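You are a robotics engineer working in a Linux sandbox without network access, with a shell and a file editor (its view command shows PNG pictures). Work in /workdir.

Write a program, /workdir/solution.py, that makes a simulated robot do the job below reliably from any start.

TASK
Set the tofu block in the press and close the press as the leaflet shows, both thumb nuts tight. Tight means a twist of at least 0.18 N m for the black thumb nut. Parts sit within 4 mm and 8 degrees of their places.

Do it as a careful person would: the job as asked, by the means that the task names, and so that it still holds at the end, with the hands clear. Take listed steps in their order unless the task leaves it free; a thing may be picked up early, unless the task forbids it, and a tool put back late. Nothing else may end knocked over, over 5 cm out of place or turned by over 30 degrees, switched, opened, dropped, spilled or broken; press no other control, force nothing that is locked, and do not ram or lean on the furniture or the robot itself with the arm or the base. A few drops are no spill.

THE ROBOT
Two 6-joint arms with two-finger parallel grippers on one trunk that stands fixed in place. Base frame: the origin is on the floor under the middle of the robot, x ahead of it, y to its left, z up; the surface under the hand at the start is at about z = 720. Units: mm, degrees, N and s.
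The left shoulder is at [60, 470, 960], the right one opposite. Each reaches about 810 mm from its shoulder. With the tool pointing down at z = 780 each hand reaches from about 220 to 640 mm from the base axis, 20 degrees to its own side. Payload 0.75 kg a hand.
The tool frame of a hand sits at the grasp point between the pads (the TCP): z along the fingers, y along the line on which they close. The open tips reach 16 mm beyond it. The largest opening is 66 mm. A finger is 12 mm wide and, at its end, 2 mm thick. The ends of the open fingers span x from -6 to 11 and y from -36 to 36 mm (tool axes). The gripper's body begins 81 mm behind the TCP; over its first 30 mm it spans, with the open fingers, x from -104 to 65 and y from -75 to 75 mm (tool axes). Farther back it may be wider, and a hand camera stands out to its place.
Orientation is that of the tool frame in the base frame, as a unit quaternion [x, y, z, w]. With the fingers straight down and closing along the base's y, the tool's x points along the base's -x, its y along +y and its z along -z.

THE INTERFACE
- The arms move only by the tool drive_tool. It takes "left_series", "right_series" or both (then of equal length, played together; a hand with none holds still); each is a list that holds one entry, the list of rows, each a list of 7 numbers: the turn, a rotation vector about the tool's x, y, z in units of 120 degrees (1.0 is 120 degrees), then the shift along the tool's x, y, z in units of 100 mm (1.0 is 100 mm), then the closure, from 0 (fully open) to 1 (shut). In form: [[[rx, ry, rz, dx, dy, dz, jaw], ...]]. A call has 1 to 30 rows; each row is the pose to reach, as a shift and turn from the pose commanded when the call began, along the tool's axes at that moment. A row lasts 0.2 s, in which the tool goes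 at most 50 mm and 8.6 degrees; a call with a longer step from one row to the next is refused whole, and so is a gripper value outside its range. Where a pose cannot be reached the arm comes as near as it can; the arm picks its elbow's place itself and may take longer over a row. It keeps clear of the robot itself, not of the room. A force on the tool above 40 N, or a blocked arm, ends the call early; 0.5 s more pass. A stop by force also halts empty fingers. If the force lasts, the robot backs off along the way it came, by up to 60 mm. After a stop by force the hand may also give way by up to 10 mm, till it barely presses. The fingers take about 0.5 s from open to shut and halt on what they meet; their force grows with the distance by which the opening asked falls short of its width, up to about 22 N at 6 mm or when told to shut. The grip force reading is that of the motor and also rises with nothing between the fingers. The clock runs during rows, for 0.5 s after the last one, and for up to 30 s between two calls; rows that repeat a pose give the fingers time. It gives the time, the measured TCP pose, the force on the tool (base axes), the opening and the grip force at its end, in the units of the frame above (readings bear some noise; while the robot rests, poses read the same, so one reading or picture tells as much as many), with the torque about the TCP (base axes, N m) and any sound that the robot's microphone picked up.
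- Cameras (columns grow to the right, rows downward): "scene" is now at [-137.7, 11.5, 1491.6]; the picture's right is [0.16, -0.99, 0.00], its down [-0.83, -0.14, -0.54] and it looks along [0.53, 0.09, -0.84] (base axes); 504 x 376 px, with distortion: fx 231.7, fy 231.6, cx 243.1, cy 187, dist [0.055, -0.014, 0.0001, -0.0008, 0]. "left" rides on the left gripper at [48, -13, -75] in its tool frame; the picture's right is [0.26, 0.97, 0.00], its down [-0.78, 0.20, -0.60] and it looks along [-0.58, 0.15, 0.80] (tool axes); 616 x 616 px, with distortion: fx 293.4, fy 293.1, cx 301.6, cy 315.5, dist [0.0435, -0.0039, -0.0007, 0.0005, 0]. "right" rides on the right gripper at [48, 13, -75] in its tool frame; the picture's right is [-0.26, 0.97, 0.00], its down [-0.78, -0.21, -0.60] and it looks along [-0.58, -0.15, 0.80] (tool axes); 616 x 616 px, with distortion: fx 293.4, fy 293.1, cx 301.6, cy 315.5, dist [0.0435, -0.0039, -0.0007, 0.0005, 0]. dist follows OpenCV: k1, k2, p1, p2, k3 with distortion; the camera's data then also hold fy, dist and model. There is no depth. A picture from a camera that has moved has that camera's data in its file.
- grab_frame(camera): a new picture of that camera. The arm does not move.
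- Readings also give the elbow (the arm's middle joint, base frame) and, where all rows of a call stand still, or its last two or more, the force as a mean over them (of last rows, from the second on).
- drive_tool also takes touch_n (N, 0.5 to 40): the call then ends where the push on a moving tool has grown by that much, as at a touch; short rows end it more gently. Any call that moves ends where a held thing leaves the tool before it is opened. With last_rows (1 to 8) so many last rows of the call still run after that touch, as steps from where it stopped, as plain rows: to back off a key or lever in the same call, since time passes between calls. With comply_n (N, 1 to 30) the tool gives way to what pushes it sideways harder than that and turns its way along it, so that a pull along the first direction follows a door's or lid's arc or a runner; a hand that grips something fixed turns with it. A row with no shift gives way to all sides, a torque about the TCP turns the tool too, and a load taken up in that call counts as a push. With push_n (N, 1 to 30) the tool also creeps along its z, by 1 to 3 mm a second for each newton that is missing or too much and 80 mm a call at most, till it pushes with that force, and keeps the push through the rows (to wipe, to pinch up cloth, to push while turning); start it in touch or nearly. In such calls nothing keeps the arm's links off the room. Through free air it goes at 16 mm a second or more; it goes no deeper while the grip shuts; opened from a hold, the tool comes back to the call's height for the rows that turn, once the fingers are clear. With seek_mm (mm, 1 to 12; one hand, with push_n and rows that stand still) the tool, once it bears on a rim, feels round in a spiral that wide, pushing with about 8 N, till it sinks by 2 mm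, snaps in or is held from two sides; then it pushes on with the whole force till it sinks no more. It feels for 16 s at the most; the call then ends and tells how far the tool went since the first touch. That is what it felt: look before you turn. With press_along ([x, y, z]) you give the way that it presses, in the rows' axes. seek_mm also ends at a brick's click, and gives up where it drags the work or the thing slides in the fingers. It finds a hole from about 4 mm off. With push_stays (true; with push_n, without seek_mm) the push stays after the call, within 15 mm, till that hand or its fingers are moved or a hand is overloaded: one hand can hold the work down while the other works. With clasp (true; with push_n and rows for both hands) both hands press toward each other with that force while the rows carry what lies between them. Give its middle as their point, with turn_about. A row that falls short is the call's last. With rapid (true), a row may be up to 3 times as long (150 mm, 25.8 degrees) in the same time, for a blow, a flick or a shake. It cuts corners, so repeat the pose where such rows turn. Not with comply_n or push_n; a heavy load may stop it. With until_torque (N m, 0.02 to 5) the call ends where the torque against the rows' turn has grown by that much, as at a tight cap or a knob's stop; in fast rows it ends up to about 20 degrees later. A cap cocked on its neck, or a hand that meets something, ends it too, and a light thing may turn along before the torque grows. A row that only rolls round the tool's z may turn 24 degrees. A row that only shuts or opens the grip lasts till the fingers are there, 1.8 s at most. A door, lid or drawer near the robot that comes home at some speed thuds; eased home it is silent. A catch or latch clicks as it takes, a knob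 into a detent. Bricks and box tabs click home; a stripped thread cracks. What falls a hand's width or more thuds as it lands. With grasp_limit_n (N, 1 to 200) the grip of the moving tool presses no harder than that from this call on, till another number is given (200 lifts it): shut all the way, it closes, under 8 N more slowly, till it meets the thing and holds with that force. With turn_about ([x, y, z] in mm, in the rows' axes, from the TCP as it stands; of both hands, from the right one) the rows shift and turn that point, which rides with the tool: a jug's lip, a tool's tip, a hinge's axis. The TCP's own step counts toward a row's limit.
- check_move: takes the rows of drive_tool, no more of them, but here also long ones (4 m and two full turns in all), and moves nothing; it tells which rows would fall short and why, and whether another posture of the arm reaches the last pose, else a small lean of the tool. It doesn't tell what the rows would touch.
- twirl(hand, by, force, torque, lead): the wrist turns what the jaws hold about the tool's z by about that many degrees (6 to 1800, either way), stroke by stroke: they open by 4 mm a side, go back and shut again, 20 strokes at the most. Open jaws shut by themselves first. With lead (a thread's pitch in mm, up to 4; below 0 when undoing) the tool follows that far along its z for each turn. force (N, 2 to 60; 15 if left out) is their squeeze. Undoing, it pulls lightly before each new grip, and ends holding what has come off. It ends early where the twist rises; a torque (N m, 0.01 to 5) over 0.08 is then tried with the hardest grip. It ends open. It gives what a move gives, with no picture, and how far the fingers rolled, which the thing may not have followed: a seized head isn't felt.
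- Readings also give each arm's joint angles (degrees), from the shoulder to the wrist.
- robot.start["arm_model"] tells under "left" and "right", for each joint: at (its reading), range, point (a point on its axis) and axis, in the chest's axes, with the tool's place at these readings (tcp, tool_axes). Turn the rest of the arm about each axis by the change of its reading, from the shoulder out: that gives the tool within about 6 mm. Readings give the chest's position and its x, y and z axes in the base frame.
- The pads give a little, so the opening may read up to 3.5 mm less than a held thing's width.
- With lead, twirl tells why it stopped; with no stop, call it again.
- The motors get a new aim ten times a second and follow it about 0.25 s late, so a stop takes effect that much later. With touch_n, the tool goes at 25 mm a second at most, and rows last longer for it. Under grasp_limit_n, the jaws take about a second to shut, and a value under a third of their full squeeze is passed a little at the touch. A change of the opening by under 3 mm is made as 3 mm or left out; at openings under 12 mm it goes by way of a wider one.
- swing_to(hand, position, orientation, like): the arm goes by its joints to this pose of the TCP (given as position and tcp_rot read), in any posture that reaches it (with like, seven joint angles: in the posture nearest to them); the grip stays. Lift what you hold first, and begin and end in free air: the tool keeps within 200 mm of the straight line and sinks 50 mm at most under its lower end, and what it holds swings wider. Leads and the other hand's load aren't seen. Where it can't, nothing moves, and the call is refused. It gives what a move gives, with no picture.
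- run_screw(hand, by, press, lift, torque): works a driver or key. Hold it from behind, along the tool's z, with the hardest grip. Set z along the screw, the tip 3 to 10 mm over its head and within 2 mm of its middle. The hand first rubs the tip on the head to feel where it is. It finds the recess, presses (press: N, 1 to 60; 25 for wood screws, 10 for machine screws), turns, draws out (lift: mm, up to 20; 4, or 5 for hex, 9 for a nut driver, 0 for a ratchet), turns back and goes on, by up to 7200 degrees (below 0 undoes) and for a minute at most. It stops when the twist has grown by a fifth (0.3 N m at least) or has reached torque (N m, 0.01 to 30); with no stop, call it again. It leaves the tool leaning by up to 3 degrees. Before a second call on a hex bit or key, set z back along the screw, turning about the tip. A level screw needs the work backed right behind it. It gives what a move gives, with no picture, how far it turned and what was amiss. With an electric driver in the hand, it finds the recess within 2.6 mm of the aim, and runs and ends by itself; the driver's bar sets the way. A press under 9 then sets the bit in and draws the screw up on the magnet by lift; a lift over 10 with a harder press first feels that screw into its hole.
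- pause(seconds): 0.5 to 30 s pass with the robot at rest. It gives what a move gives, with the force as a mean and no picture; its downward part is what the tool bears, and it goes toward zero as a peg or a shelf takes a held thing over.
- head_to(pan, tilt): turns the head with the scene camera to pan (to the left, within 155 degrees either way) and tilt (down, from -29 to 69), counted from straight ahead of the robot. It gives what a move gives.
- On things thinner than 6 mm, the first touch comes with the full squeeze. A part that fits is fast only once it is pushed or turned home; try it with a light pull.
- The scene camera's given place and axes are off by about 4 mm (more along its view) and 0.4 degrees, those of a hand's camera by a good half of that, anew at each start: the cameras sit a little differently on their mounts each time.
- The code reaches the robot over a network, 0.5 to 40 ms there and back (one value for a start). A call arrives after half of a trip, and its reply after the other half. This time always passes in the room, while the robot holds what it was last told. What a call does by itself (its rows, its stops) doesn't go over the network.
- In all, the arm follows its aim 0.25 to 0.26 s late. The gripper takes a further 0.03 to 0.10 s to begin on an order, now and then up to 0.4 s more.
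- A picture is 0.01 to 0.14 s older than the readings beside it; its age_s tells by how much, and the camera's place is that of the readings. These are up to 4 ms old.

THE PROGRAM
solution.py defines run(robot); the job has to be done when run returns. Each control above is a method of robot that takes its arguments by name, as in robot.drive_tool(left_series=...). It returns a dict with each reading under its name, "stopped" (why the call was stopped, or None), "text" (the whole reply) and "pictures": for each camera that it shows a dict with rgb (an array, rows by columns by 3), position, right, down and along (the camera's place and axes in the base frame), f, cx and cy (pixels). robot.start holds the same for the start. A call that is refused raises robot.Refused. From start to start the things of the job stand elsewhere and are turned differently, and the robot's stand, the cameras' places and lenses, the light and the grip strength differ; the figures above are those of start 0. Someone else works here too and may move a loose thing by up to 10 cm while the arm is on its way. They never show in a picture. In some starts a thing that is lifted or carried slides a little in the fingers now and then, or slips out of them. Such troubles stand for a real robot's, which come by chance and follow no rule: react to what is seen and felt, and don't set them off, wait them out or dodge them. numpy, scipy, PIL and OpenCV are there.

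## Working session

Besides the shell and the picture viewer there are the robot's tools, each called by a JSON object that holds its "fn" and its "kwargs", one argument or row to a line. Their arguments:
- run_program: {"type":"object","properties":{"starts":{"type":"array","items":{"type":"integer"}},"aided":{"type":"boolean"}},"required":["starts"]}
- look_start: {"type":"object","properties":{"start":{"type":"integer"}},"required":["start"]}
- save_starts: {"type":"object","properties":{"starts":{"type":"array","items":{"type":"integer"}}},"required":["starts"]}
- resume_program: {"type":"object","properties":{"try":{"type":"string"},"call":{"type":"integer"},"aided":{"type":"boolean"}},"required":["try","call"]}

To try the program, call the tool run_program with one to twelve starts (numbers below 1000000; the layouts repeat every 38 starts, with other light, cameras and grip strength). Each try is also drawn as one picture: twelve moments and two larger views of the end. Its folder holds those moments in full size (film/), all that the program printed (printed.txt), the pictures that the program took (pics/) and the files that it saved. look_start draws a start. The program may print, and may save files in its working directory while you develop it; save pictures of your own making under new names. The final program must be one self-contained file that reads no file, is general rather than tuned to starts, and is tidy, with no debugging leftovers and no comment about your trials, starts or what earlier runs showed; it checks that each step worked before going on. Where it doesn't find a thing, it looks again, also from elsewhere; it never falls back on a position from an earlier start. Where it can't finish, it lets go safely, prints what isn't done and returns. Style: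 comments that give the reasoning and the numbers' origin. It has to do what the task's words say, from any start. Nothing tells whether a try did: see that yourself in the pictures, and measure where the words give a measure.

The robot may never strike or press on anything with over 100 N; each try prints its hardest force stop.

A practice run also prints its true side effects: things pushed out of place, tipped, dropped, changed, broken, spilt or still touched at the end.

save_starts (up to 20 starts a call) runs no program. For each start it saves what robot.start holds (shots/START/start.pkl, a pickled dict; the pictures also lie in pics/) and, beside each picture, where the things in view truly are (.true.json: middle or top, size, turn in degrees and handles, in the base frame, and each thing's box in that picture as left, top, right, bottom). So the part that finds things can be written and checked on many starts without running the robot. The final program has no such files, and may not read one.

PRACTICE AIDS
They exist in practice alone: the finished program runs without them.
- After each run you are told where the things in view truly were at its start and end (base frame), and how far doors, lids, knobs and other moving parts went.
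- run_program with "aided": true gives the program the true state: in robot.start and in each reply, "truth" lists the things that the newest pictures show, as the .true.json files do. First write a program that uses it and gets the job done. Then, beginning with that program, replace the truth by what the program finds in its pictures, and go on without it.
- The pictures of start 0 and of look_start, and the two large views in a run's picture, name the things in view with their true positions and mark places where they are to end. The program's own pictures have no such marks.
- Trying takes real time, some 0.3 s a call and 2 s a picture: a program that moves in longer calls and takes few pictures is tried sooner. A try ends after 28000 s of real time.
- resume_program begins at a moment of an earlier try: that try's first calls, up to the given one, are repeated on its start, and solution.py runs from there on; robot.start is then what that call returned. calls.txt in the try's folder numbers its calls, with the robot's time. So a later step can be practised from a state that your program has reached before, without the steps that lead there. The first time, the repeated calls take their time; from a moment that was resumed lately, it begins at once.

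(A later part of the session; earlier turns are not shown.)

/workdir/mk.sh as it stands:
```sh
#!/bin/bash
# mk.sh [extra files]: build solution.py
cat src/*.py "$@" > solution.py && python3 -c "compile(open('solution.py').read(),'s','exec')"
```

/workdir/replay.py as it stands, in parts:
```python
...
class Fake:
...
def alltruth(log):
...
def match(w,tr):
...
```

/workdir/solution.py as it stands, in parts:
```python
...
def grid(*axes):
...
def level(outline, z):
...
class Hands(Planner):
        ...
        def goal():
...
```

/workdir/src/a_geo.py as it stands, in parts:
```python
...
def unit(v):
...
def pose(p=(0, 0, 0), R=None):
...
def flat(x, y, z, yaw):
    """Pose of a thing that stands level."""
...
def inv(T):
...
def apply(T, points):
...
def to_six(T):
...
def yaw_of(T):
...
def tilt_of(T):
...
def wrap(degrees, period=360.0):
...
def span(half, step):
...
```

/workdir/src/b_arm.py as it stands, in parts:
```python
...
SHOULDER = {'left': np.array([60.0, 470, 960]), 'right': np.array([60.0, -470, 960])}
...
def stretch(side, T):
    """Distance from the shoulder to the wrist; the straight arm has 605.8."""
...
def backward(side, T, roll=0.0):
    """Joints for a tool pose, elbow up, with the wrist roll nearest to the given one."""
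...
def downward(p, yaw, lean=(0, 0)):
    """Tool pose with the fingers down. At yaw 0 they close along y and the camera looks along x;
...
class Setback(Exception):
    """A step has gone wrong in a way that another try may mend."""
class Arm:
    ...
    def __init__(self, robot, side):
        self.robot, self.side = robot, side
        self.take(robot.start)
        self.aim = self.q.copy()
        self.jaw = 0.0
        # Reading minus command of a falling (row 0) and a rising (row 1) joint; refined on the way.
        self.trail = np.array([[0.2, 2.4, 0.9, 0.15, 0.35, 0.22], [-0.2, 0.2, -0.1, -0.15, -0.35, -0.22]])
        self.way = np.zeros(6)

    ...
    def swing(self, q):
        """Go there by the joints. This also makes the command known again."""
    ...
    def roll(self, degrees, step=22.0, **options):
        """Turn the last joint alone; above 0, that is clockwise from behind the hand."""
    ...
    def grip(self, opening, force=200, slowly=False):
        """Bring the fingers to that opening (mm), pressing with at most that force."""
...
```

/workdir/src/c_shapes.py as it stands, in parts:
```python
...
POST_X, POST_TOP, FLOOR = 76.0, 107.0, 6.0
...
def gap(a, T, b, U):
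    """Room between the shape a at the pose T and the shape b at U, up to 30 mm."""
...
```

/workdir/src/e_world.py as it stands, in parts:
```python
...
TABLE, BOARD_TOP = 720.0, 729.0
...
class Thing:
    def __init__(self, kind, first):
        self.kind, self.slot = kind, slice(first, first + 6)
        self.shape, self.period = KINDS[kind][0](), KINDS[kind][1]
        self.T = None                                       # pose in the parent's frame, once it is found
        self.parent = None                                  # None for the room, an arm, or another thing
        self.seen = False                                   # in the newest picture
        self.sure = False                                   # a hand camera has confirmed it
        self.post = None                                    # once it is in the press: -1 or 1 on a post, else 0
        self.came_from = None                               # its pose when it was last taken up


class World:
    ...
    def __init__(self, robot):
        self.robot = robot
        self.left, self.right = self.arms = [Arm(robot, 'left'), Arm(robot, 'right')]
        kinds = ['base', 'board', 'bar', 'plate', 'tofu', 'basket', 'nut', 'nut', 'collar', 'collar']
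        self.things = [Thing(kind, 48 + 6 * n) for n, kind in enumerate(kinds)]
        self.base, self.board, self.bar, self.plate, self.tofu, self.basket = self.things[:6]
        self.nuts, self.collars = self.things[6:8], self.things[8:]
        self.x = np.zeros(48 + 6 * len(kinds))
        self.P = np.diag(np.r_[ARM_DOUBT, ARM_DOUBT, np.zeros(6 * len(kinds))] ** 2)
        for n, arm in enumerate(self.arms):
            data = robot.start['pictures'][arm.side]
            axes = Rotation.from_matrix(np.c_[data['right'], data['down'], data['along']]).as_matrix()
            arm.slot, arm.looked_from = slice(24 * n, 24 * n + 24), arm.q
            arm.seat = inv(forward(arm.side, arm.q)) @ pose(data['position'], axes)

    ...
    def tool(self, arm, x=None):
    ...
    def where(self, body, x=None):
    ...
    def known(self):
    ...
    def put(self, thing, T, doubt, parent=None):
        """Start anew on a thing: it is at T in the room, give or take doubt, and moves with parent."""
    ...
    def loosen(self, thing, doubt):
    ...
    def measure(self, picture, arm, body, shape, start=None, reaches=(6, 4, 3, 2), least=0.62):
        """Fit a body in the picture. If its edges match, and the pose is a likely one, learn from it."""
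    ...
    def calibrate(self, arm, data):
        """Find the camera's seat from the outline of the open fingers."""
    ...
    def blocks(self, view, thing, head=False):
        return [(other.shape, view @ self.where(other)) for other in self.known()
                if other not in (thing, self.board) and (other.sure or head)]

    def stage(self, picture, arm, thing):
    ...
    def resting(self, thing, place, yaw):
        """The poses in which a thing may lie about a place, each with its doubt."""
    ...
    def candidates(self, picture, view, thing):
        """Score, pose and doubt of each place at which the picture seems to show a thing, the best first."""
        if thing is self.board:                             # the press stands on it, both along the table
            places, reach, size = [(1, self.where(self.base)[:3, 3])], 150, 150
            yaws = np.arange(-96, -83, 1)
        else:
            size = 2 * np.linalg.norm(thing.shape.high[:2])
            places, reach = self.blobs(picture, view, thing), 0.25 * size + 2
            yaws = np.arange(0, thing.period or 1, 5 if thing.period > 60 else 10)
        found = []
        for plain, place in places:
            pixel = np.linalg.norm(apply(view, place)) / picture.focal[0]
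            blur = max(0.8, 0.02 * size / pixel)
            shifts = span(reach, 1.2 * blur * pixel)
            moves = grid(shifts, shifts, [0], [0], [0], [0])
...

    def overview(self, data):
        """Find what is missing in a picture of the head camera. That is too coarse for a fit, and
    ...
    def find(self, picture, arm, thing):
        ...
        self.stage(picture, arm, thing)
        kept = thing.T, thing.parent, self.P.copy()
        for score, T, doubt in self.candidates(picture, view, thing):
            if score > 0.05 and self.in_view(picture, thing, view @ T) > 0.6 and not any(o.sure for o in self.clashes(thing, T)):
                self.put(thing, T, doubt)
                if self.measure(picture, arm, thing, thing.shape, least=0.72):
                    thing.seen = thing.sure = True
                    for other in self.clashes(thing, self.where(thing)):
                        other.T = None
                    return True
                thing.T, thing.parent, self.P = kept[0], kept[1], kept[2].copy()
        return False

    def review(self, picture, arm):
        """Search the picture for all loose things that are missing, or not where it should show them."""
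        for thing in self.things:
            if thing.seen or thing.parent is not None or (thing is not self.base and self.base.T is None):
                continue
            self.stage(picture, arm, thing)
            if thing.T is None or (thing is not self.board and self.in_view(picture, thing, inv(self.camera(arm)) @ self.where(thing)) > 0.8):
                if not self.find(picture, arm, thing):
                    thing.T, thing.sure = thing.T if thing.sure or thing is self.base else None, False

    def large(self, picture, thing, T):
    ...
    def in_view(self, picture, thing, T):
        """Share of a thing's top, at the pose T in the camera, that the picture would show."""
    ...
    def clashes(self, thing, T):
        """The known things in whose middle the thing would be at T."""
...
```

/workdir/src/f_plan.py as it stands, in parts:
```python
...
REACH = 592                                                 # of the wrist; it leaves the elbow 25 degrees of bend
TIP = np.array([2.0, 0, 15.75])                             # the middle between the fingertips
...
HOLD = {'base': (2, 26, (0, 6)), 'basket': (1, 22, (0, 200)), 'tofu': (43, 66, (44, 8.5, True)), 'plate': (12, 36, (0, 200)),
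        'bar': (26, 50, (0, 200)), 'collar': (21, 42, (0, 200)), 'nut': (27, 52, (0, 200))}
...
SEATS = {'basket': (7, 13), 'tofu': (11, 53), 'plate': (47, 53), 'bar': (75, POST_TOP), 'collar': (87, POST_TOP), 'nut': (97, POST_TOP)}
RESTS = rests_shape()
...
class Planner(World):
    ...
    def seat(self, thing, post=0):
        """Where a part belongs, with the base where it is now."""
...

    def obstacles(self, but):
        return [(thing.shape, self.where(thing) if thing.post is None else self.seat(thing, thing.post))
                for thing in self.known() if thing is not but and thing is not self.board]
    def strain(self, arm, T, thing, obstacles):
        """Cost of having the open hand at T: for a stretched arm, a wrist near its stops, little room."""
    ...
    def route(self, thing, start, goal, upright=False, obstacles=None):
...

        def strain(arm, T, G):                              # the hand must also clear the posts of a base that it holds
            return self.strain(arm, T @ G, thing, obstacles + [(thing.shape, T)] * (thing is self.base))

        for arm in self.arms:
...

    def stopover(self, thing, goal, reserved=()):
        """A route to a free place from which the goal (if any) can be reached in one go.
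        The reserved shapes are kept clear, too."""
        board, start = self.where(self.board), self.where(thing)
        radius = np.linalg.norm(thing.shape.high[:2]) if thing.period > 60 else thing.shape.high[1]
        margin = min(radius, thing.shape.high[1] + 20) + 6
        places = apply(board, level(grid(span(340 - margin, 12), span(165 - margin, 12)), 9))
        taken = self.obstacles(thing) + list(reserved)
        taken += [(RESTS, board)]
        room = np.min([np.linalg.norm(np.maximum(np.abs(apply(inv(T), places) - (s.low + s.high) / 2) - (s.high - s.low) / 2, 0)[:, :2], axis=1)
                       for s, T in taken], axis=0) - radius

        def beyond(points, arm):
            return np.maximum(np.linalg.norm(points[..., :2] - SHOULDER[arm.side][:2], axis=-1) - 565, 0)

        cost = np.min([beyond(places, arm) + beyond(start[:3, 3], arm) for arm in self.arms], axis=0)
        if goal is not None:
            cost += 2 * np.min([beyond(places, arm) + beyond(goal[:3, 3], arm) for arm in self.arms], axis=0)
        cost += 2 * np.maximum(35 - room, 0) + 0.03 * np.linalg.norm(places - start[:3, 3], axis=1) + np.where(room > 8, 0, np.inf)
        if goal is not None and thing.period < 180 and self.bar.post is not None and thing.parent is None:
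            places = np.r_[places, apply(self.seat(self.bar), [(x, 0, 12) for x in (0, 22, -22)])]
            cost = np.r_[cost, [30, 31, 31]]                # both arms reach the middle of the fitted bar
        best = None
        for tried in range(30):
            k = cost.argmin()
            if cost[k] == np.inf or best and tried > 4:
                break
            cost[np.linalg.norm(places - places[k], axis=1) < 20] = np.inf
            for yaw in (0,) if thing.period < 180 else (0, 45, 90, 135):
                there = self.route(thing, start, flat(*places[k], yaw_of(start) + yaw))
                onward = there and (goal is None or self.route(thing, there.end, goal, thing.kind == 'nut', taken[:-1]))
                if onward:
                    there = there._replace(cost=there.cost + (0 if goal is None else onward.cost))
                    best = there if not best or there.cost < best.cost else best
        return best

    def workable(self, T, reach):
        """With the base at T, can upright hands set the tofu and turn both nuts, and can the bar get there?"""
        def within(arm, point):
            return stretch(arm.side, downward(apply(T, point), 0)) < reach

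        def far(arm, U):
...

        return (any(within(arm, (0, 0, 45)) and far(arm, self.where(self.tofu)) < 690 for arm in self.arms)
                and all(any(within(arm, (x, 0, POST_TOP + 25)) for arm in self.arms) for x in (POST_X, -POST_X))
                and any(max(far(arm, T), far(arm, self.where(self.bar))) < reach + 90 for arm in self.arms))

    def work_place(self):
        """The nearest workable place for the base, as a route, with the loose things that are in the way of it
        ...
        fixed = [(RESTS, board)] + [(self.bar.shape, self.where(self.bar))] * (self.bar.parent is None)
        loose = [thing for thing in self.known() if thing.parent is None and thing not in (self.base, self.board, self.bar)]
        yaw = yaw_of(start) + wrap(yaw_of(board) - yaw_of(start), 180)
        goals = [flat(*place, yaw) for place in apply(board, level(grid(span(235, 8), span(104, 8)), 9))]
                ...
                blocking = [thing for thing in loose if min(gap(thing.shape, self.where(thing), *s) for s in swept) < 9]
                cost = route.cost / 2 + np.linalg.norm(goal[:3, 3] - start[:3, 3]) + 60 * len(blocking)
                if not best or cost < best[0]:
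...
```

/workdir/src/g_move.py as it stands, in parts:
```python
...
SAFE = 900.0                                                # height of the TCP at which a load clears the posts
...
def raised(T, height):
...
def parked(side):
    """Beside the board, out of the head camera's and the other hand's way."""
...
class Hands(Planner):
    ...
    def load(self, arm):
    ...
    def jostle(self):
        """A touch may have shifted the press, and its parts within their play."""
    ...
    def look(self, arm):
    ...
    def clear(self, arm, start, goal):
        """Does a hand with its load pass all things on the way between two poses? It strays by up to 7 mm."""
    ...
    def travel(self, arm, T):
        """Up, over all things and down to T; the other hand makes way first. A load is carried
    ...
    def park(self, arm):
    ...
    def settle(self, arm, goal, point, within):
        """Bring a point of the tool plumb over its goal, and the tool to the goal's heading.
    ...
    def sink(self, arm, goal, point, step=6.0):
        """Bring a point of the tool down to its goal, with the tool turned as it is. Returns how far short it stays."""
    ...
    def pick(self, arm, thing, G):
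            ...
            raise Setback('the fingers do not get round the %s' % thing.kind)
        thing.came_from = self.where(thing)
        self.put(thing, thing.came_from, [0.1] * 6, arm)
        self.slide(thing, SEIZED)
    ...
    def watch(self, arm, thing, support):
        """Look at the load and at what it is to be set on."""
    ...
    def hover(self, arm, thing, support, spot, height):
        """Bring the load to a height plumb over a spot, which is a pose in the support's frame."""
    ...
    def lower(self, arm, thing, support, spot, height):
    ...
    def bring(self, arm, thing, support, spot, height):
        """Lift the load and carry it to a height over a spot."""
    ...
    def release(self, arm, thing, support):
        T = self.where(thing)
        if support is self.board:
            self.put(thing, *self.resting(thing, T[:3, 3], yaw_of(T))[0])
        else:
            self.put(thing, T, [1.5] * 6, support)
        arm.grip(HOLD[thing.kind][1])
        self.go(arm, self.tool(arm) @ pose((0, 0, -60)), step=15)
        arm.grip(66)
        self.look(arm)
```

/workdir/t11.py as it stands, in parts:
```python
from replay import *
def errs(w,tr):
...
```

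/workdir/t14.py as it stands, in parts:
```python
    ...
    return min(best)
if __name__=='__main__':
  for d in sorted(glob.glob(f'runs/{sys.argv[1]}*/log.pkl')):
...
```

```bash
cd /workdir && cp -r src src_bak1 && python3 - <<'EOF'
import re
def sub(f,a,b,n=1):
    s=open(f).read(); assert s.count(a)>=1,(f,a); open(f,'w').write(s.replace(a,b) if n==0 else s.replace(a,b,n))
W='src/e_world.py'
sub(W,"""        self.came_from = None                               # its pose when it was last taken up
""","""        self.came_from = None                               # its pose when it was last taken up
        self.tightened = 0                                  # how often a nut has shown its full twist
""")
sub(W,"""        return [(other.shape, view @ self.where(other)) for other in self.known()
                if other not in (thing, self.board) and (other.sure or head)]
""","""        return [(other.shape, view @ self.where(other)) for other in self.known()
                if other not in (thing, self.board) and (other.sure or head) and (thing.sure or other.parent is not thing)]
""")
sub(W,"""            yaws = np.arange(-96, -83, 1)
        else:
""","""            yaws = np.arange(-96, -83, 1)
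        elif thing is self.base and thing.T is not None:    # it has been moved; its ends must not be mixed up
            places, reach, size = [(1, self.where(thing)[:3, 3])], 125, 230
            yaws = yaw_of(self.where(thing)) + span(60, 4)
        else:
""")
sub(W,"""        kept = thing.T, thing.parent, self.P.copy()
        for score, T, doubt in self.candidates(picture, view, thing):
            if score > 0.05 and self.in_view(picture, thing, view @ T) > 0.6 and not any(o.sure for o in self.clashes(thing, T)):
                self.put(thing, T, doubt)
                if self.measure(picture, arm, thing, thing.shape, least=0.72):
                    thing.seen = thing.sure = True
                    for other in self.clashes(thing, self.where(thing)):
                        other.T = None
                    return True
                thing.T, thing.parent, self.P = kept[0], kept[1], kept[2].copy()
        return False
""","""        kept = thing.T, thing.parent, self.P.copy()

        def guesses():
            if thing.T is not None:                         # most often it has only been nudged
                yield self.where(thing), [5, 5, 3, 4, 4, 6] if thing.parent else [5, 5, 0.3, 0.2, 0.2, 6], thing.parent
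            for score, T, doubt in self.candidates(picture, view, thing):
                if score > 0.05 and self.in_view(picture, thing, view @ T) > 0.6 and not any(o.sure for o in self.clashes(thing, T)):
                    yield T, doubt, None

        for guess in guesses():
            self.put(thing, *guess)
            if self.measure(picture, arm, thing, thing.shape, least=0.72):
                thing.seen = thing.sure = True
                thing.post = thing.post if thing.parent else None
                for other in self.clashes(thing, self.where(thing)):
                    other.T = other.T if other.sure or other.parent or other is self.base else None
                return True
            thing.T, thing.parent, self.P = kept[0], kept[1], kept[2].copy()
        return False
""")
sub(W,"""            if thing.seen or thing.parent is not None or (thing is not self.base and self.base.T is None):
                continue
""","""            if thing.seen or thing.parent in self.arms or (thing.sure and thing.post is not None) \\
                    or (thing is not self.base and self.base.T is None):
                continue
""")
sub(W,"""                    thing.T, thing.sure = thing.T if thing.sure or thing is self.base else None, False
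""","""                    thing.T, thing.sure = thing.T if thing.sure or thing.parent or thing is self.base else None, False
""")
P='src/f_plan.py'
sub(P,"""        return (any(within(arm, (0, 0, 45)) and far(arm, self.where(self.tofu)) < 690 for arm in self.arms)
                and all(any(within(arm, (x, 0, POST_TOP + 25)) for arm in self.arms) for x in (POST_X, -POST_X))
                and any(max(far(arm, T), far(arm, self.where(self.bar))) < reach + 90 for arm in self.arms))
""","""        return (all(any(within(arm, (x, 0, POST_TOP + 25)) for arm in self.arms) for x in (POST_X, -POST_X))
                and (self.tofu.post is not None or any(within(arm, (0, 0, 45)) and far(arm, self.where(self.tofu)) < 690 for arm in self.arms))
                and (self.bar.post is not None or any(max(far(arm, T), far(arm, self.where(self.bar))) < reach + 90 for arm in self.arms)))
""")
sub(P,"""        loose = [thing for thing in self.known() if thing.parent is None and thing not in (self.base, self.board, self.bar)]
""","""        loose = [thing for thing in self.loose() if thing is not self.bar]
""")
sub(P,"""    def obstacles(self, but):
""","""    def loose(self):
        return [thing for thing in self.known() if thing.parent is None and thing not in (self.base, self.board)]

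    def obstacles(self, but):
""")
sub(P,"""        def strain(arm, T, G):                              # the hand must also clear the posts of a base that it holds
            return self.strain(arm, T @ G, thing, obstacles + [(thing.shape, T)] * (thing is self.base))
""","""        def strain(arm, T, G):                              # a hand that holds the base must clear what stands on it
            riding = [(part.shape, T @ part.T) for part in self.known() if part.parent is thing]
            return self.strain(arm, T @ G, thing, obstacles + riding + [(thing.shape, T)] * (thing is self.base))
""")
sub(P,"60 * len(blocking)","60 * (len(blocking) + (self.tofu in blocking))")
M='src/g_move.py'
sub(M,"""        T = self.where(thing)
        if support is self.board:
            self.put(thing, *self.resting(thing, T[:3, 3], yaw_of(T))[0])
        else:
            self.put(thing, T, [1.5] * 6, support)
        arm.grip(HOLD[thing.kind][1])
        self.go(arm, self.tool(arm) @ pose((0, 0, -60)), step=15)
        arm.grip(66)
        self.look(arm)
""","""        T = self.where(thing)
        if support is self.board:
            self.put(thing, *min(self.resting(thing, T[:3, 3], yaw_of(T)), key=lambda rest: abs(rest[0][2, 3] - T[2, 3])))
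        else:
            self.put(thing, T, [1.5] * 6, support)
        thing.sure = False
        arm.grip(max(HOLD[thing.kind][1], min(arm.opening + 10, 66)))
        self.go(arm, self.tool(arm) @ pose((0, 0, -60)), step=15)
        arm.grip(66)
        self.look(arm)

    def put_back(self, arm, thing):
        \"\"\"Get rid of a load after a setback: where it came from, unless it is no longer held.\"\"\"
        least = HOLD[thing.kind][0]
        if arm.lost or arm.opening < least:
            self.put(thing, self.where(thing), [9] * 6)
        elif thing is not self.base and np.linalg.norm(self.where(thing)[:3, 3] - thing.came_from[:3, 3]) > 3:
            self.travel(arm, raised(thing.came_from, 40) @ inv(thing.T))
            self.sink(arm, thing.came_from @ inv(thing.T), thing.T[:3, 3])
        self.release(arm, thing, self.base if thing.came_from[2, 3] > BOARD_TOP + 15 and thing.parent else self.board)

    def peer(self, point, yaw=0):
        \"\"\"Look at a point on the board from near by, with the nearer hand turned that far from its arm.\"\"\"
        arm = min(self.arms, key=lambda arm: np.linalg.norm(point[:2] - SHOULDER[arm.side][:2]))
        outward = unit(point[:2] - SHOULDER[arm.side][:2])
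        yaw += np.degrees(np.arctan2(outward[1], outward[0]))
        for lean in range(0, 46, 5):
            T = downward((*point[:2], BOARD_TOP), yaw, lean * outward) @ pose((0, 0, -185))
            T = raised(T, max(0, SAFE - T[2, 3]))
            if stretch(arm.side, T) < REACH:
                break
        self.travel(arm, T)
        self.look(arm)
""")
sub(M,"""        thing.came_from = self.where(thing)
""","""        thing.came_from, arm.lost = self.where(thing), False
""")
A='src/b_arm.py'
sub(A,"""        self.jaw = 0.0
""","""        self.jaw, self.lost = 0.0, False
""")
sub(A,"""            self.aim = self.q.copy()
            raise Setback""","""            self.aim, self.lost = self.q.copy(), self.lost or 'left the tool' in self.reply['stopped']
            raise Setback""")
EOF
cat > src/h_job.py <<'EOF'


# ---------------------------------------------------------------- the job

# Places (x, y, z) and headings from which the left hand surveys its half; the right one mirrors them.
SURVEY = ((400, 330, 1000, -90), (400, 130, 1000, -90), (380, 80, 960, -20), (470, 230, 970, 0), (330, 300, 980, 0))

PITCH = 1.25                                                # of the posts' thread (M8)
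TIGHT = 0.31                                                # N m as read: 0.18, the wrist's friction (0.04), and a margin
STIFFNESS = 0.012                                           # N m by which the twist grows with each degree at the end
ROLL = 158                                                  # how far the wrist is rolled either way; its stop is at 174
SETBACKS = 30


class Job(Hands):
    """Does what is due, one step at a time. Each step starts from what the cameras last showed,
    so after a setback the same loop finds the way on."""

    def survey(self):
        for arm in self.arms:
            arm.swing(backward(arm.side, parked(arm.side)))
        self.robot.head_to(pan=0, tilt=55)
        self.overview(self.robot.grab_frame(camera='scene')['pictures']['scene'])
        for arm, side in zip(self.arms, (1, -1)):
            calibrated = False
            for x, y, z, yaw in SURVEY:
                self.travel(arm, downward((x, side * y, z), side * yaw))
                calibrated = calibrated or self.calibrate(arm, self.robot.grab_frame(camera=arm.side)['pictures'][arm.side])
                if calibrated:
                    self.look(arm)
            if not calibrated:
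                raise Setback('the %s camera does not show its fingers' % arm.side)
        self.surveyed = True

    def search(self, thing):
        """Look where it was, then with the head, then all over the table, till a hand camera has it."""
        def places():
            for yaw in (0, 70, -70):
                if thing.T is None:
                    for arm in self.arms:
                        self.park(arm)
                    self.overview(self.robot.grab_frame(camera='scene')['pictures']['scene'])
                if thing.T is not None:
                    yield self.where(thing)[:3, 3], yaw
            middle = 450 if self.board.T is None else self.where(self.board)[0, 3]
            for n, y in enumerate((-390, -240, -80, 80, 240, 390)):
                for x in (-90, 90)[::(-1) ** n]:
                    yield np.array([middle + x, y]), 0

        for place, yaw in places():
            self.peer(place, yaw)
            if thing.sure:
                return
        raise Setback('the %s is nowhere to be seen' % thing.kind)

    def set_aside(self, things, goal=None, reserved=()):
        """Take one of some things to a free place. If they are hemmed in, a neighbour goes first."""
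        others = sorted((thing for thing in self.loose() if thing not in things and thing is not self.bar),
                        key=lambda thing: gap(thing.shape, self.where(thing), things[0].shape, self.where(things[0])))
        for thing in things + others[:2]:
            route = self.stopover(thing, goal if thing in things else None, reserved)
            if route:
                print('== aside', thing.kind, route.arm.side, round(route.cost), route.end[:3, 3].round())
                support = self.base if route.end[2, 3] > BOARD_TOP + 50 else self.board
                spot = inv(self.where(support)) @ route.end
                self.pick(route.arm, thing, route.grip)
                return self.place(route.arm, thing, support, spot)
        raise Setback('no hand gets at the %s' % things[0].kind)

    def pull_up_base(self):
        """Slide the base to where both arms can work on it, once that way is clear."""
        plan = self.work_place()
        if not plan:
            raise Setback('the base cannot be brought within reach')
        route, blocking, swept = plan
        if blocking:
            return self.set_aside(blocking, reserved=swept)
        print('== base', route.arm.side, round(route.cost), route.end[:3, 3].round())
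        self.pick(route.arm, self.base, route.grip)
        self.go(route.arm, route.end @ inv(self.base.T), step=6)
        self.release(route.arm, self.base, self.board)

    def seated(self, thing, post):
        """Is a part in its place? A nut is as soon as it is on the tip of its post."""
        off = inv(self.seat(thing, post)) @ self.where(thing)
        return (np.linalg.norm(off[:2, 3]) < 3.3 and abs(off[2, 3]) < (9.5 if thing.kind == 'nut' else 3) and tilt_of(off) < 6
                and (thing.period < 180 or abs(wrap(yaw_of(off), 180)) < 6))

    def install(self, parts):
        """Put the next of some like parts into the press, or find that it is there."""
        posts = [0] if len(parts) == 1 else [k for k in (1, -1) if all(part.post != k for part in parts)]
        parts = [part for part in parts if part.post is None]
        for part in parts:
            for post in posts:
                if self.seated(part, post):
                    print('== seated', part.kind, to_six(inv(self.seat(part, post)) @ self.where(part)).round(1))
                    part.post = post
                    return self.put(part, self.where(part), [0.3] * 6, self.base)
        pairs = list(zip(sorted(parts, key=lambda part: self.where(part)[1, 3]),
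                         sorted(posts, key=lambda post: self.seat(parts[0], post)[1, 3])))
        for part, post in pairs:
            route = self.route(part, self.where(part), self.seat(part, post), part.kind == 'nut')
            if route:
                print('== install', part.kind, route.arm.side, round(route.cost), to_six(route.grip).round())
                spot = inv(self.where(self.base)) @ route.end
                self.pick(route.arm, part, route.grip)
                if part.kind == 'nut':
                    return self.start_nut(route.arm, part, spot)
                return self.place(route.arm, part, self.base, spot, SEATS[part.kind][1] - SEATS[part.kind][0])
        self.set_aside([part], self.seat(part, post))

    # -- the nuts

    def start_nut(self, arm, nut, spot):
        """The tip of the post goes 2.5 mm into a nut before the thread begins; half a turn then holds it."""
        self.bring(arm, nut, self.base, spot, 40)
        for _ in range(4):
            self.hover(arm, nut, self.base, spot, 18)
            if self.lower(arm, nut, self.base, spot, 5) < 9:
                self.put(nut, self.where(nut), [0.5] * 6, self.base)
                self.turn_nut(arm, nut, ROLL - arm.q[5])
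                arm.grip(HOLD['nut'][1])
                self.check_nut(arm, nut)
                return self.go(arm, raised(self.tool(arm), 60), step=15)
        raise Setback('the nut does not go on its post')

    def turn_nut(self, arm, nut, degrees):
        """Roll the wrist clockwise. Returns the twist that it then feels."""
        nut.T = nut.T @ flat(0, 0, -PITCH * degrees / 360, -degrees)
        self.loosen(nut, np.array([0.2, 0.2, 0.8, 0.2, 0.2, 15]) * np.sqrt(degrees / 300))
        arm.roll(degrees, **({'until_torque': 0.25} if degrees > 30 else {}))
        return arm.reply[arm.side + '_moment'][2]

    def check_nut(self, arm, nut):
        """Roll the open hand back till the camera faces the press, and look. Each stroke drags the base a little."""
        arm.roll(-arm.q[5])
        self.jostle()
        self.loosen(self.base, [2, 2, 0, 0, 0, 2])
        nut.sure = False
        self.watch(arm, nut, self.base)
        print('   nut', to_six(nut.T).round(1), to_six(self.where(self.base))[[0, 1, 5]].round(1))

    def screw(self, nut, height=None):
        """Run a nut down to a height, or else till it is tight, in strokes of the wrist."""
        def over():
            T = downward(apply(self.where(nut), (0, 0, 6 + TIP[2])), 0)
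            return T @ flat(0, 0, 0, -backward(arm.side, T)[5])

        arm = min(self.arms, key=lambda arm: np.linalg.norm(self.where(nut)[:2, 3] - SHOULDER[arm.side][:2]))
        print('== screw', nut.post, height, arm.side)
        self.travel(arm, raised(over(), 45))
        arm.grip(HOLD['nut'][1])
        self.check_nut(arm, nut)
        for _ in range(14):
            if height and nut.T[2, 3] < height + 0.25:
                break
            if abs(self.tool(arm)[2, 3] - over()[2, 3]) > 2.5:
                self.go(arm, over(), step=8, learn=0)
            self.settle(arm, over(), TIP * [0, 1, 1], 0.8)
            # Roll back to where the pads meet two dales. Pressing down keeps the base from turning along.
            arm.roll(wrap(yaw_of(inv(self.tool(arm)) @ self.where(nut)) + arm.q[5] + ROLL - 30, 60) - ROLL + 30 - arm.q[5])
            arm.grip(0)
            self.go(arm, raised(self.tool(arm), -4), step=4, learn=0)
            if height:
                twist = self.turn_nut(arm, nut, min(ROLL - arm.q[5], (nut.T[2, 3] - height) / PITCH * 360))
            else:
                twist, steps = 0, 0
                while twist < TIGHT and arm.q[5] < ROLL - 20 and steps < 6:
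                    twist = self.turn_nut(arm, nut, np.clip((TIGHT + 0.03 - twist) / STIFFNESS, 5, 18))
                    steps += twist > 0.15
                    print('   twist', twist, round(arm.aim[5] - arm.q[5], 2), arm.reply[arm.side + '_force'])
            arm.grip(HOLD['nut'][1])
            self.check_nut(arm, nut)
            if twist >= TIGHT:
                nut.tightened += 1
                break
        else:
            raise Setback('a nut does not get tight')
        self.go(arm, raised(self.tool(arm), 60), step=15)

    # -- the order of things

    def undone(self):
        parts = [self.basket, self.tofu, self.plate, self.bar, *self.collars, *self.nuts]
        return ['the %s is not in its place' % part.kind for part in parts if part.post is None or not part.sure] \
            + ['a nut is not tight' for nut in self.nuts if not nut.tightened]

    def step(self):
        """Do the next thing. Returns False when none is left."""
        if not self.surveyed:
            return self.survey()
        for thing in self.things:
            if not thing.sure:
                print('== search', thing.kind)
                return self.search(thing)
        groups = [group for group in ([self.basket], [self.tofu], [self.plate], [self.bar], self.collars, self.nuts)
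                  if any(part.post is None for part in group)]
        if not self.workable(self.where(self.base), REACH - 2 if groups else REACH + 20):
            return self.pull_up_base()
        if groups:
            return self.install(groups[0])
        # One nut alone only tips the bar. So the first goes to just short of its seat, the second to
        # just short of where the tipped bar meets it. Then they are tightened in turn, each twice.
        low, high = sorted(self.nuts, key=lambda nut: nut.T[2, 3])
        for nut, height in ((low, 98.3), (high, 99.8)):
            if nut.T[2, 3] > height + 0.6 and not any(nut.tightened for nut in self.nuts):
                return self.screw(nut, height)
        nut = min((high, low), key=lambda nut: nut.tightened)
        return sum(nut.tightened for nut in self.nuts) < 3 and self.screw(nut)

    def free_hands(self):
        for arm in self.arms:
            if self.load(arm):
                self.put_back(arm, self.load(arm))
            if arm.opening < 62:
                arm.grip(min(arm.opening + 22, 66))
            if self.tool(arm)[2, 3] < SAFE:
                self.go(arm, self.tool(arm) @ pose((0, 0, -60)), step=15)
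            arm.grip(66)
        self.jostle()


def run(robot):
    job = Job(robot)
    job.surveyed = False
    setbacks = []
    for _ in range(150):
        try:
            if setbacks and setbacks[-1]:
                job.free_hands()
                setbacks.append(None)
            if len(setbacks) > 2 * SETBACKS or job.step() is False:
                break
        except (Setback, robot.Refused) as setback:
            print('== SETBACK', setback)
            setbacks.append(setback)
    for arm in job.arms:
        job.park(arm)
    print('; '.join(job.undone()) or 'The press is closed and both nuts are tight.')
EOF
cat > t13.py <<'EOF'
from replay import *
import json
class Dry(Job):
    def pick(s,arm,t,G): s.log+=' %s%s'%(t.kind[:4],arm.side[0].upper())+('/%.0f'%(180-tilt_of(G)) if tilt_of(G)<179 else ''); s.held=t
    def place(s,arm,t,support,spot,entry=0):
        s.put(t,s.where(support)@spot,[1]*6,None if support is s.board else support)
        if not entry: s.log+='>%s'%s.where(t)[:3,3].round()
    def start_nut(s,arm,t,spot): s.place(arm,t,s.base,spot,1)
    def go(s,arm,T,**k): s.base.T=T@s.base.T; s.log+='>%s'%s.base.T[:2,3].round()
    def release(s,*a): pass
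    def screw(s,*a): return False
def world(n):
    w=Dry(Fake(n)); tr=[]; w.surveyed=True; w.log=str(n)
    for f in glob.glob(f'shots/{n}/pics/*.true.json'):
        t=json.load(open(f)); tr.append(dict(truth=t if isinstance(t,list) else t['things']))
    for t,P in match(w,alltruth(tr)).items(): w.put(t,P,[1]*6); t.sure=True
    for t in w.things:
        if t.T is None: w.put(t,flat(575,-417,720,0),[1]*6); t.sure=True
    w.put(w.board,flat(*w.board.T[:2,3],720,-90),[1]*6)
    return w
import builtins
def print(*a): pass
def go(n):
    w=world(n); t0=time.time()
    try:
        for k in range(30):
            if w.step() is False: break
        else: w.log+=' LOOP'
    except Setback as e: w.log+=' FAIL '+str(e)
    return w.log+' %.0fs'%(time.time()-t0)
if __name__=='__main__':
    from multiprocessing import Pool
    for r in Pool(2).map(go,eval(sys.argv[1]),1): builtins.print(r)
EOF
sed -i 's/^from replay import \*$/exec(open("dev.py").read()); exec(open("replay.py").read().replace("from dev import *",""))/' t13.py
export OMP_NUM_THREADS=1 OPENBLAS_NUM_THREADS=1; time python3 t13.py "range(38)"
```

```text
Still running in the background as job /tmp/bash_jobs.1000/87e6c1842294 (pid 4817).
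```

```bash
cat /tmp/bash_jobs.1000/87e6c1842294/stdout /tmp/bash_jobs.1000/87e6c1842294/stderr | sed 's/\. */ /g; s/  */ /g'
```

```text
0 baseL/18>[439 28 ] baskL tofuL platL barR/18 collR collR/30 nutR nutL 8s
1 platR/12>[ 335 -160 729 ] baseL/18>[399 68 ] baskL tofuL platR/18 barR/18 collR collL/18 nutR nutR>[275 -52 729 ] nutL 15s
2 collR>[ 263 -100 729 ] baseL/18>[439 28 ] baskL/6 tofuL platL barR/18 collR collL/18 nutR nutR>[299 -40 729 ] nutL 15s
3 platL/12>[519 200 729 ] collL>[363 176 729 ] baseL/19>[435 28 ] baskL/6 tofuL platL barR/18 collR collL nutR nutR/24>[435 50 816 ] nutL 7s
4 platL>[419 346 729 ] collL>[311 178 729 ] baseL/18>[415 54 ] baskL/18 tofuL platL barR/18 collR collL nutR/24>[299 -14 729 ] nutL nutR/12>[ 347 -122 729 ] nutR 10s
5 collL>[387 176 729 ] baseL/19>[435 28 ] baskL tofuL platL/18 barR/18 collR collL/18 nutR nutR/18>[435 28 816 ] nutL 6s
6 baseL/18>[439 28 ] baskL tofuL platL barR/18 collR/6 collL nutR nutR>[323 -28 729 ] nutL 8s
7 collR>[ 359 -136 729 ] baseL/18>[439 28 ] baskL tofuL platL barR/18 collR collL/30 nutR nutR>[275 -52 729 ] nutL 14s
8 platR/6>[ 435 -256 729 ] tofuL>[423 224 729 ] baseL/19>[435 28 ] baskL tofuL platR/12 barR/18 collR collL/18 nutR/18>[435 28 816 ] nutL nutR/12>[ 459 -280 729 ] nutR 8s
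9 platL>[459 200 729 ] baseL/19>[435 28 ] baskL tofuL platL/6 barR/18 collR collR/30 nutR/18>[435 28 816 ] nutL nutR/6>[ 459 -280 729 ] nutR 6s
10 platR/18>[ 385 -256 729 ] baseL/18>[417 100 ] baskL tofuL platR/30 barR/30 collR/18 collL/30 nutR/6>[325 -28 729 ] nutL nutR>[325 -28 729 ] nutL 12s
11 nutR>[ 361 -136 729 ] nutL>[337 296 729 ] baseL/18>[433 28 ] baskL tofuL platL barR/18 collR nutR>[ 361 -136 729 ] nutR>[ 361 -136 729 ] nutR>[ 361 -136 729 ] nutR>[ 361 -136 729 ] nutR>[ 361 -136 729 ] nutR>[ 361 -136 729 ] nutR>[ 361 -136 729 ] nutR>[ 361 -136 729 ] nutR>[ 361 -136 729 ] nutR>[ 361 -136 729 ] nutR>[ 361 -136 729 ] nutR>[ 361 -136 729 ] nutR>[ 361 -136 729 ] nutR>[ 361 -136 729 ] nutR>[ 361 -136 729 ] nutR>[ 361 -136 729 ] nutR>[ 361 -136 729 ] LOOP 286s
12 platL>[419 200 729 ] baseL/18>[439 28 ] baskL tofuL platL/6 barR/18 collR collL nutR nutR>[275 -52 729 ] nutL 15s
13 baskL tofuL platL barL/24 collR/18 collL/18 nutR>[309 -24 729 ] nutL nutR>[321 -12 729 ] nutL 2s
14 nutL>[491 332 729 ] baseL/18>[439 28 ] baskL tofuL platL barR/18 collR collL/18 nutR nutL 15s
15 baskL tofuL platL barL/24 collL nutL>[273 60 729 ] nutL>[273 60 729 ] nutL>[273 60 729 ] nutL>[273 60 729 ] nutL>[273 60 729 ] nutL>[273 60 729 ] nutL>[273 60 729 ] nutL>[273 60 729 ] nutL>[273 60 729 ] nutL>[273 60 729 ] nutL>[273 60 729 ] nutL>[273 60 729 ] nutL>[273 60 729 ] nutL>[273 60 729 ] nutL>[273 60 729 ] nutL>[273 60 729 ] nutL>[273 60 729 ] nutL>[273 60 729 ] nutL>[273 60 729 ] nutL>[273 60 729 ] LOOP 279s
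16 platL>[507 212 729 ] collL/12>[579 272 729 ] baseL/19>[427 20 ] baskL tofuL platL barR/6 collR collL nutR nutR/12>[427 20 816 ] nutL 9s
17 baseL/18>[439 28 ] baskL tofuL platL barR/18 collR collL nutR nutR>[323 -28 729 ] nutL 9s
18 collL>[407 214 729 ] baseL/18>[415 54 ] baskL tofuL platL barR/18 collR collL/12 nutR nutR>[299 -38 729 ] nutL 9s
19 platL>[431 346 729 ] baseL/18>[415 54 ] baskL tofuL platL barR/18 collR collL nutR nutL 6s
20 collR>[ 359 -110 729 ] baseL/18>[415 54 ] baskL tofuL platL barR/18 collR collL nutR nutL 7s
21 platL>[299 188 729 ] baseL/18>[439 28 ] baskL tofuL platL barR/18 collR collR/30 nutR nutR>[275 -52 729 ] nutL 16s
22 platR/24>[ 361 -196 729 ] baseL/18>[433 28 ] baskL tofuL platR/12 barR/18 collR collL nutR nutL 13s
23 platR/8>[ 299 -208 729 ] collR>[ 287 -124 729 ] baseL/18>[439 28 ] baskL tofuL platR/18 barR/18 collR collL nutR nutL 24s
24 platL>[553 188 729 ] baseL/18>[425 20 ] baskL/6 tofuL platL barR/12 collR collR/30 nutR nutL 12s
25 platL/30>[ 335 -160 729 ] nutR/12>[ 527 -160 729 ] baseL/18>[439 28 ] baskL tofuL platR/18 barR/18 collR collL/18 nutR nutL 22s
26 collL>[483 272 729 ] tofuL>[399 296 729 ] tofuL>[399 296 729 ] tofuL>[399 296 729 ] tofuL>[399 296 729 ] tofuL>[399 296 729 ] tofuL>[399 296 729 ] tofuL>[399 296 729 ] tofuL>[399 296 729 ] tofuL>[399 296 729 ] tofuL>[399 296 729 ] tofuL>[399 296 729 ] tofuL>[399 296 729 ] tofuL>[399 296 729 ] tofuL>[399 296 729 ] tofuL>[399 296 729 ] tofuL>[399 296 729 ] tofuL>[399 296 729 ] tofuL>[399 296 729 ] tofuL>[399 296 729 ] tofuL>[399 296 729 ] tofuL>[399 296 729 ] tofuL>[399 296 729 ] tofuL>[399 296 729 ] tofuL>[399 296 729 ] tofuL>[399 296 729 ] tofuL>[399 296 729 ] tofuL>[399 296 729 ] tofuL>[399 296 729 ] tofuL>[399 296 729 ] LOOP 64s
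27 platR>[ 435 -256 729 ] baseL/19>[435 28 ] baskL/12 tofuL platR/12 barR/18 collR collL/6 nutR nutR/24>[435 50 816 ] nutL 6s
28 platL>[433 200 729 ] collR>[ 409 -136 729 ] baseL/18>[433 28 ] baskL tofuL platL/6 barR/18 collR collR/30 nutR nutR>[325 -28 729 ] nutL 18s
29 platL>[515 296 729 ] baseL/18>[439 28 ] baskL tofuL platL barR/18 collR collR/30 nutR nutL 16s
30 platR/30>[ 435 -244 729 ] nutR>[ 375 -148 729 ] baseL/19>[435 28 ] baskL tofuL platR/12 barR/18 collR collR/30 nutR nutR/18>[435 28 816 ] nutL 8s
31 tofuL>[323 272 729 ] tofuL>[323 272 729 ] tofuL>[323 272 729 ] tofuL>[323 272 729 ] tofuL>[323 272 729 ] tofuL>[323 272 729 ] tofuL>[323 272 729 ] tofuL>[323 272 729 ] tofuL>[323 272 729 ] tofuL>[323 272 729 ] tofuL>[323 272 729 ] tofuL>[323 272 729 ] tofuL>[323 272 729 ] tofuL>[323 272 729 ] tofuL>[323 272 729 ] tofuL>[323 272 729 ] tofuL>[323 272 729 ] tofuL>[323 272 729 ] tofuL>[323 272 729 ] tofuL>[323 272 729 ] tofuL>[323 272 729 ] tofuL>[323 272 729 ] tofuL>[323 272 729 ] tofuL>[323 272 729 ] tofuL>[323 272 729 ] tofuL>[323 272 729 ] tofuL>[323 272 729 ] tofuL>[323 272 729 ] tofuL>[323 272 729 ] tofuL>[323 272 729 ] LOOP 208s
32 platL>[311 188 729 ] baseL/18>[439 28 ] baskL tofuL platL barR/18 collR collR/30 nutR nutL 15s
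33 baseL/18>[439 28 ] baskL tofuL platL barR/18 collR collR/30 nutR nutL 8s
34 platL>[567 200 729 ] baseL/19>[411 60 ] baskL tofuL platL barR/18 collR collR/12>[363 -88 729 ] collL/30 nutR nutR/24>[411 60 816 ] nutL 14s
35 baskL>[479 236 729 ] collL>[347 164 729 ] baseL/18>[439 28 ] baskL tofuL platL barR/18 collR collL nutR nutR>[299 -40 729 ] nutL 24s
36 platL/6>[507 246 729 ] collL>[411 282 729 ] baseR/19>[435 26 ] baskL tofuL platL barR/18 collL/24 collL nutR nutR/24>[435 48 816 ] nutL 10s
37 baseL/18>[413 54 ] baskL tofuL platL barR/18 collR collL/12 nutL nutR/12>[ 477 -206 729 ] nutR 6s

real	11m20 188s
user	20m23 350s
sys	0m2 162s
```

```bash
cd /workdir && python3 - <<'EOF'
s=open('src/f_plan.py').read()
a=s.index("    def stopover("); b=s.index("    def workable(")
s=s[:a]+'''    def stopover(self, thing, goal, reserved=()):
        """A route to another, free place from which the goal (if any) can be reached in one go.
        The reserved shapes are kept clear, too."""
        board, start = self.where(self.board), self.where(thing)
        if not self.route(thing, start, start):
            return None
        narrow = thing.shape.high[1]
        radius = np.linalg.norm(thing.shape.high[:2]) if thing.period > 60 else narrow
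        margin = min(radius, narrow + 20) + 6
        places = apply(board, level(grid(span(340 - margin, 12), span(165 - margin, 12)), 9))
        taken = self.obstacles(thing) + list(reserved) + [(RESTS, board)]
        room = np.min([np.linalg.norm(np.maximum(np.abs(apply(inv(T), places) - (s.low + s.high) / 2) - (s.high - s.low) / 2, 0)[:, :2], axis=1)
                       for s, T in taken], axis=0)

        def beyond(points, arm):
            return np.maximum(np.linalg.norm(points[..., :2] - SHOULDER[arm.side][:2], axis=-1) - 565, 0)

        far = np.linalg.norm(places - start[:3, 3], axis=1)
        cost = np.min([beyond(places, arm) + beyond(start[:3, 3], arm) for arm in self.arms], axis=0)
        if goal is not None:
            cost += 2 * np.min([beyond(places, arm) + beyond(goal[:3, 3], arm) for arm in self.arms], axis=0)
        cost += 2 * np.maximum(radius + 35 - room, 0) + 0.03 * far + np.where((room > narrow + 8) & (far > 30), 0, np.inf)
        if goal is not None and thing.period < 180 and self.bar.post is not None and thing.parent is None:
            places = np.r_[places, apply(self.seat(self.bar), [(x, 0, 12) for x in (0, 22, -22)])]
            cost = np.r_[cost, [30, 31, 31]]                # both arms reach the middle of the fitted bar
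        best = None
        for tried in range(30):
            k = cost.argmin()
            if cost[k] == np.inf or best and tried > 4:
                break
            cost[np.linalg.norm(places - places[k], axis=1) < 20] = np.inf
            for yaw in (0,) if thing.period < 180 else range(0, 180, 30):
                T = flat(*places[k], yaw_of(start) + yaw)
                if thing.period > 60 and min(gap(thing.shape, T, *other) for other in taken) < 10:
                    continue
                there = self.route(thing, start, T)
                onward = there and (goal is None or self.route(thing, there.end, goal, thing.kind == 'nut', taken[:-1]))
                if onward:
                    there = there._replace(cost=there.cost + (0 if goal is None else onward.cost))
                    best = there if not best or there.cost < best.cost else best
        return best

'''+s[b:]
open('src/f_plan.py','w').write(s)
EOF
sed -i 's/range(30):/range(18):/' t13.py
export OMP_NUM_THREADS=1 OPENBLAS_NUM_THREADS=1; time timeout 500 python3 t13.py "[26,31,25,8]" | sed 's/\. */ /g; s/  */ /g'; ./mk.sh devlog.py; wc solution.py
```

```text
26 platL>[483 272 729 ] collL>[411 236 729 ] baseL/19>[411 92 ] baskL tofuL platL barR/30 collR/6 collL/18 nutR/30>[411 70 816 ] nutL LOOP 11s
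31 platL>[299 164 729 ] baseL/18>[439 28 ] baskL tofuL platL barR/18 collR collR/30 nutR nutL LOOP 17s
25 platL>[299 164 729 ] nutR/12>[ 347 -148 729 ] baseL/18>[439 28 ] baskL tofuL platL barR/18 collR collL/18 nutR nutL LOOP 22s
8 platR/6>[ 435 -256 729 ] tofuL>[423 224 729 ] baseL/19>[435 28 ] baskL tofuL platR/12 barR/18 collR collL/18 nutR/18>[435 28 816 ] nutL LOOP 8s
 1685 10991 87247 solution.py
real	0m34.209s
user	0m57.703s
sys	0m1.674s
```

{"fn": "run_program", "kwargs": {
  "starts": [0],
  "aided": true
}}

```text
start 0: the program ran to its end; ended at 1056 s after 841 calls; force stops 0; side effects: none; picture: runs/024_start0/film.png
truly, at the start (base frame, mm): press basket middle [526.0, 248.0, 752.0], turned 97.0 degrees; tofu block middle [319.0, 313.0, 747.0], turned 51.0 degrees; pressing plate middle [298.0, 106.0, 743.0], turned -117.0 degrees; cross bar middle [437.0, -205.0, 745.0], turned -90.0 degrees; white collar middle [387.0, -370.0, 725.0], turned -101.0 degrees; white collar middle [361.0, -273.0, 734.0], turned 171.0 degrees; black thumb nut middle [309.0, -34.0, 740.0], turned -139.0 degrees; black thumb nut middle [294.0, -255.0, 740.0], turned -162.0 degrees; grey prep board middle [407.0, 20.0, 729.0], turned -90.0 degrees; tofu press base middle [487.0, 20.0, 782.0], turned -90.0 degrees
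truly, at the end (base frame, mm): press basket middle [446.0, 34.0, 760.0], turned 88.0 degrees; tofu block middle [448.0, 33.0, 759.0], turned -92.0 degrees; pressing plate middle [447.0, 33.0, 791.0], turned -92.0 degrees; cross bar middle [447.0, 35.0, 811.0], turned 88.0 degrees; white collar middle [445.0, -41.0, 822.0], turned -101.0 degrees; white collar middle [449.0, 110.0, 822.0], turned -128.0 degrees; black thumb nut middle [449.0, 110.0, 839.0], turned 25.0 degrees; black thumb nut middle [445.0, -42.0, 838.0], turned 115.0 degrees; black sign middle [268.0, -565.0, 762.0], turned -90.0 degrees; red pusher middle [342.0, 590.0, 763.0], turned -90.0 degrees; sign foot middle [267.0, -565.0, 731.0], turned -90.0 degrees; toothpick cup middle [267.0, -670.0, 755.0], turned 90.0 degrees; green napkin middle [471.0, -605.0, 738.0], its own corners [[543.0, -727.0, 721.0], [516.0, -637.0, 721.0], [410.0, -557.0, 722.0], [541.0, -621.0, 721.0]], 21% lying open; black wiper cage middle [362.0, 700.0, 750.0], turned -90.0 degrees; cone strainer middle [497.0, 690.0, 756.0], turned -90.0 degrees
calls 841 pics 178 sim 1056 real 2093
```

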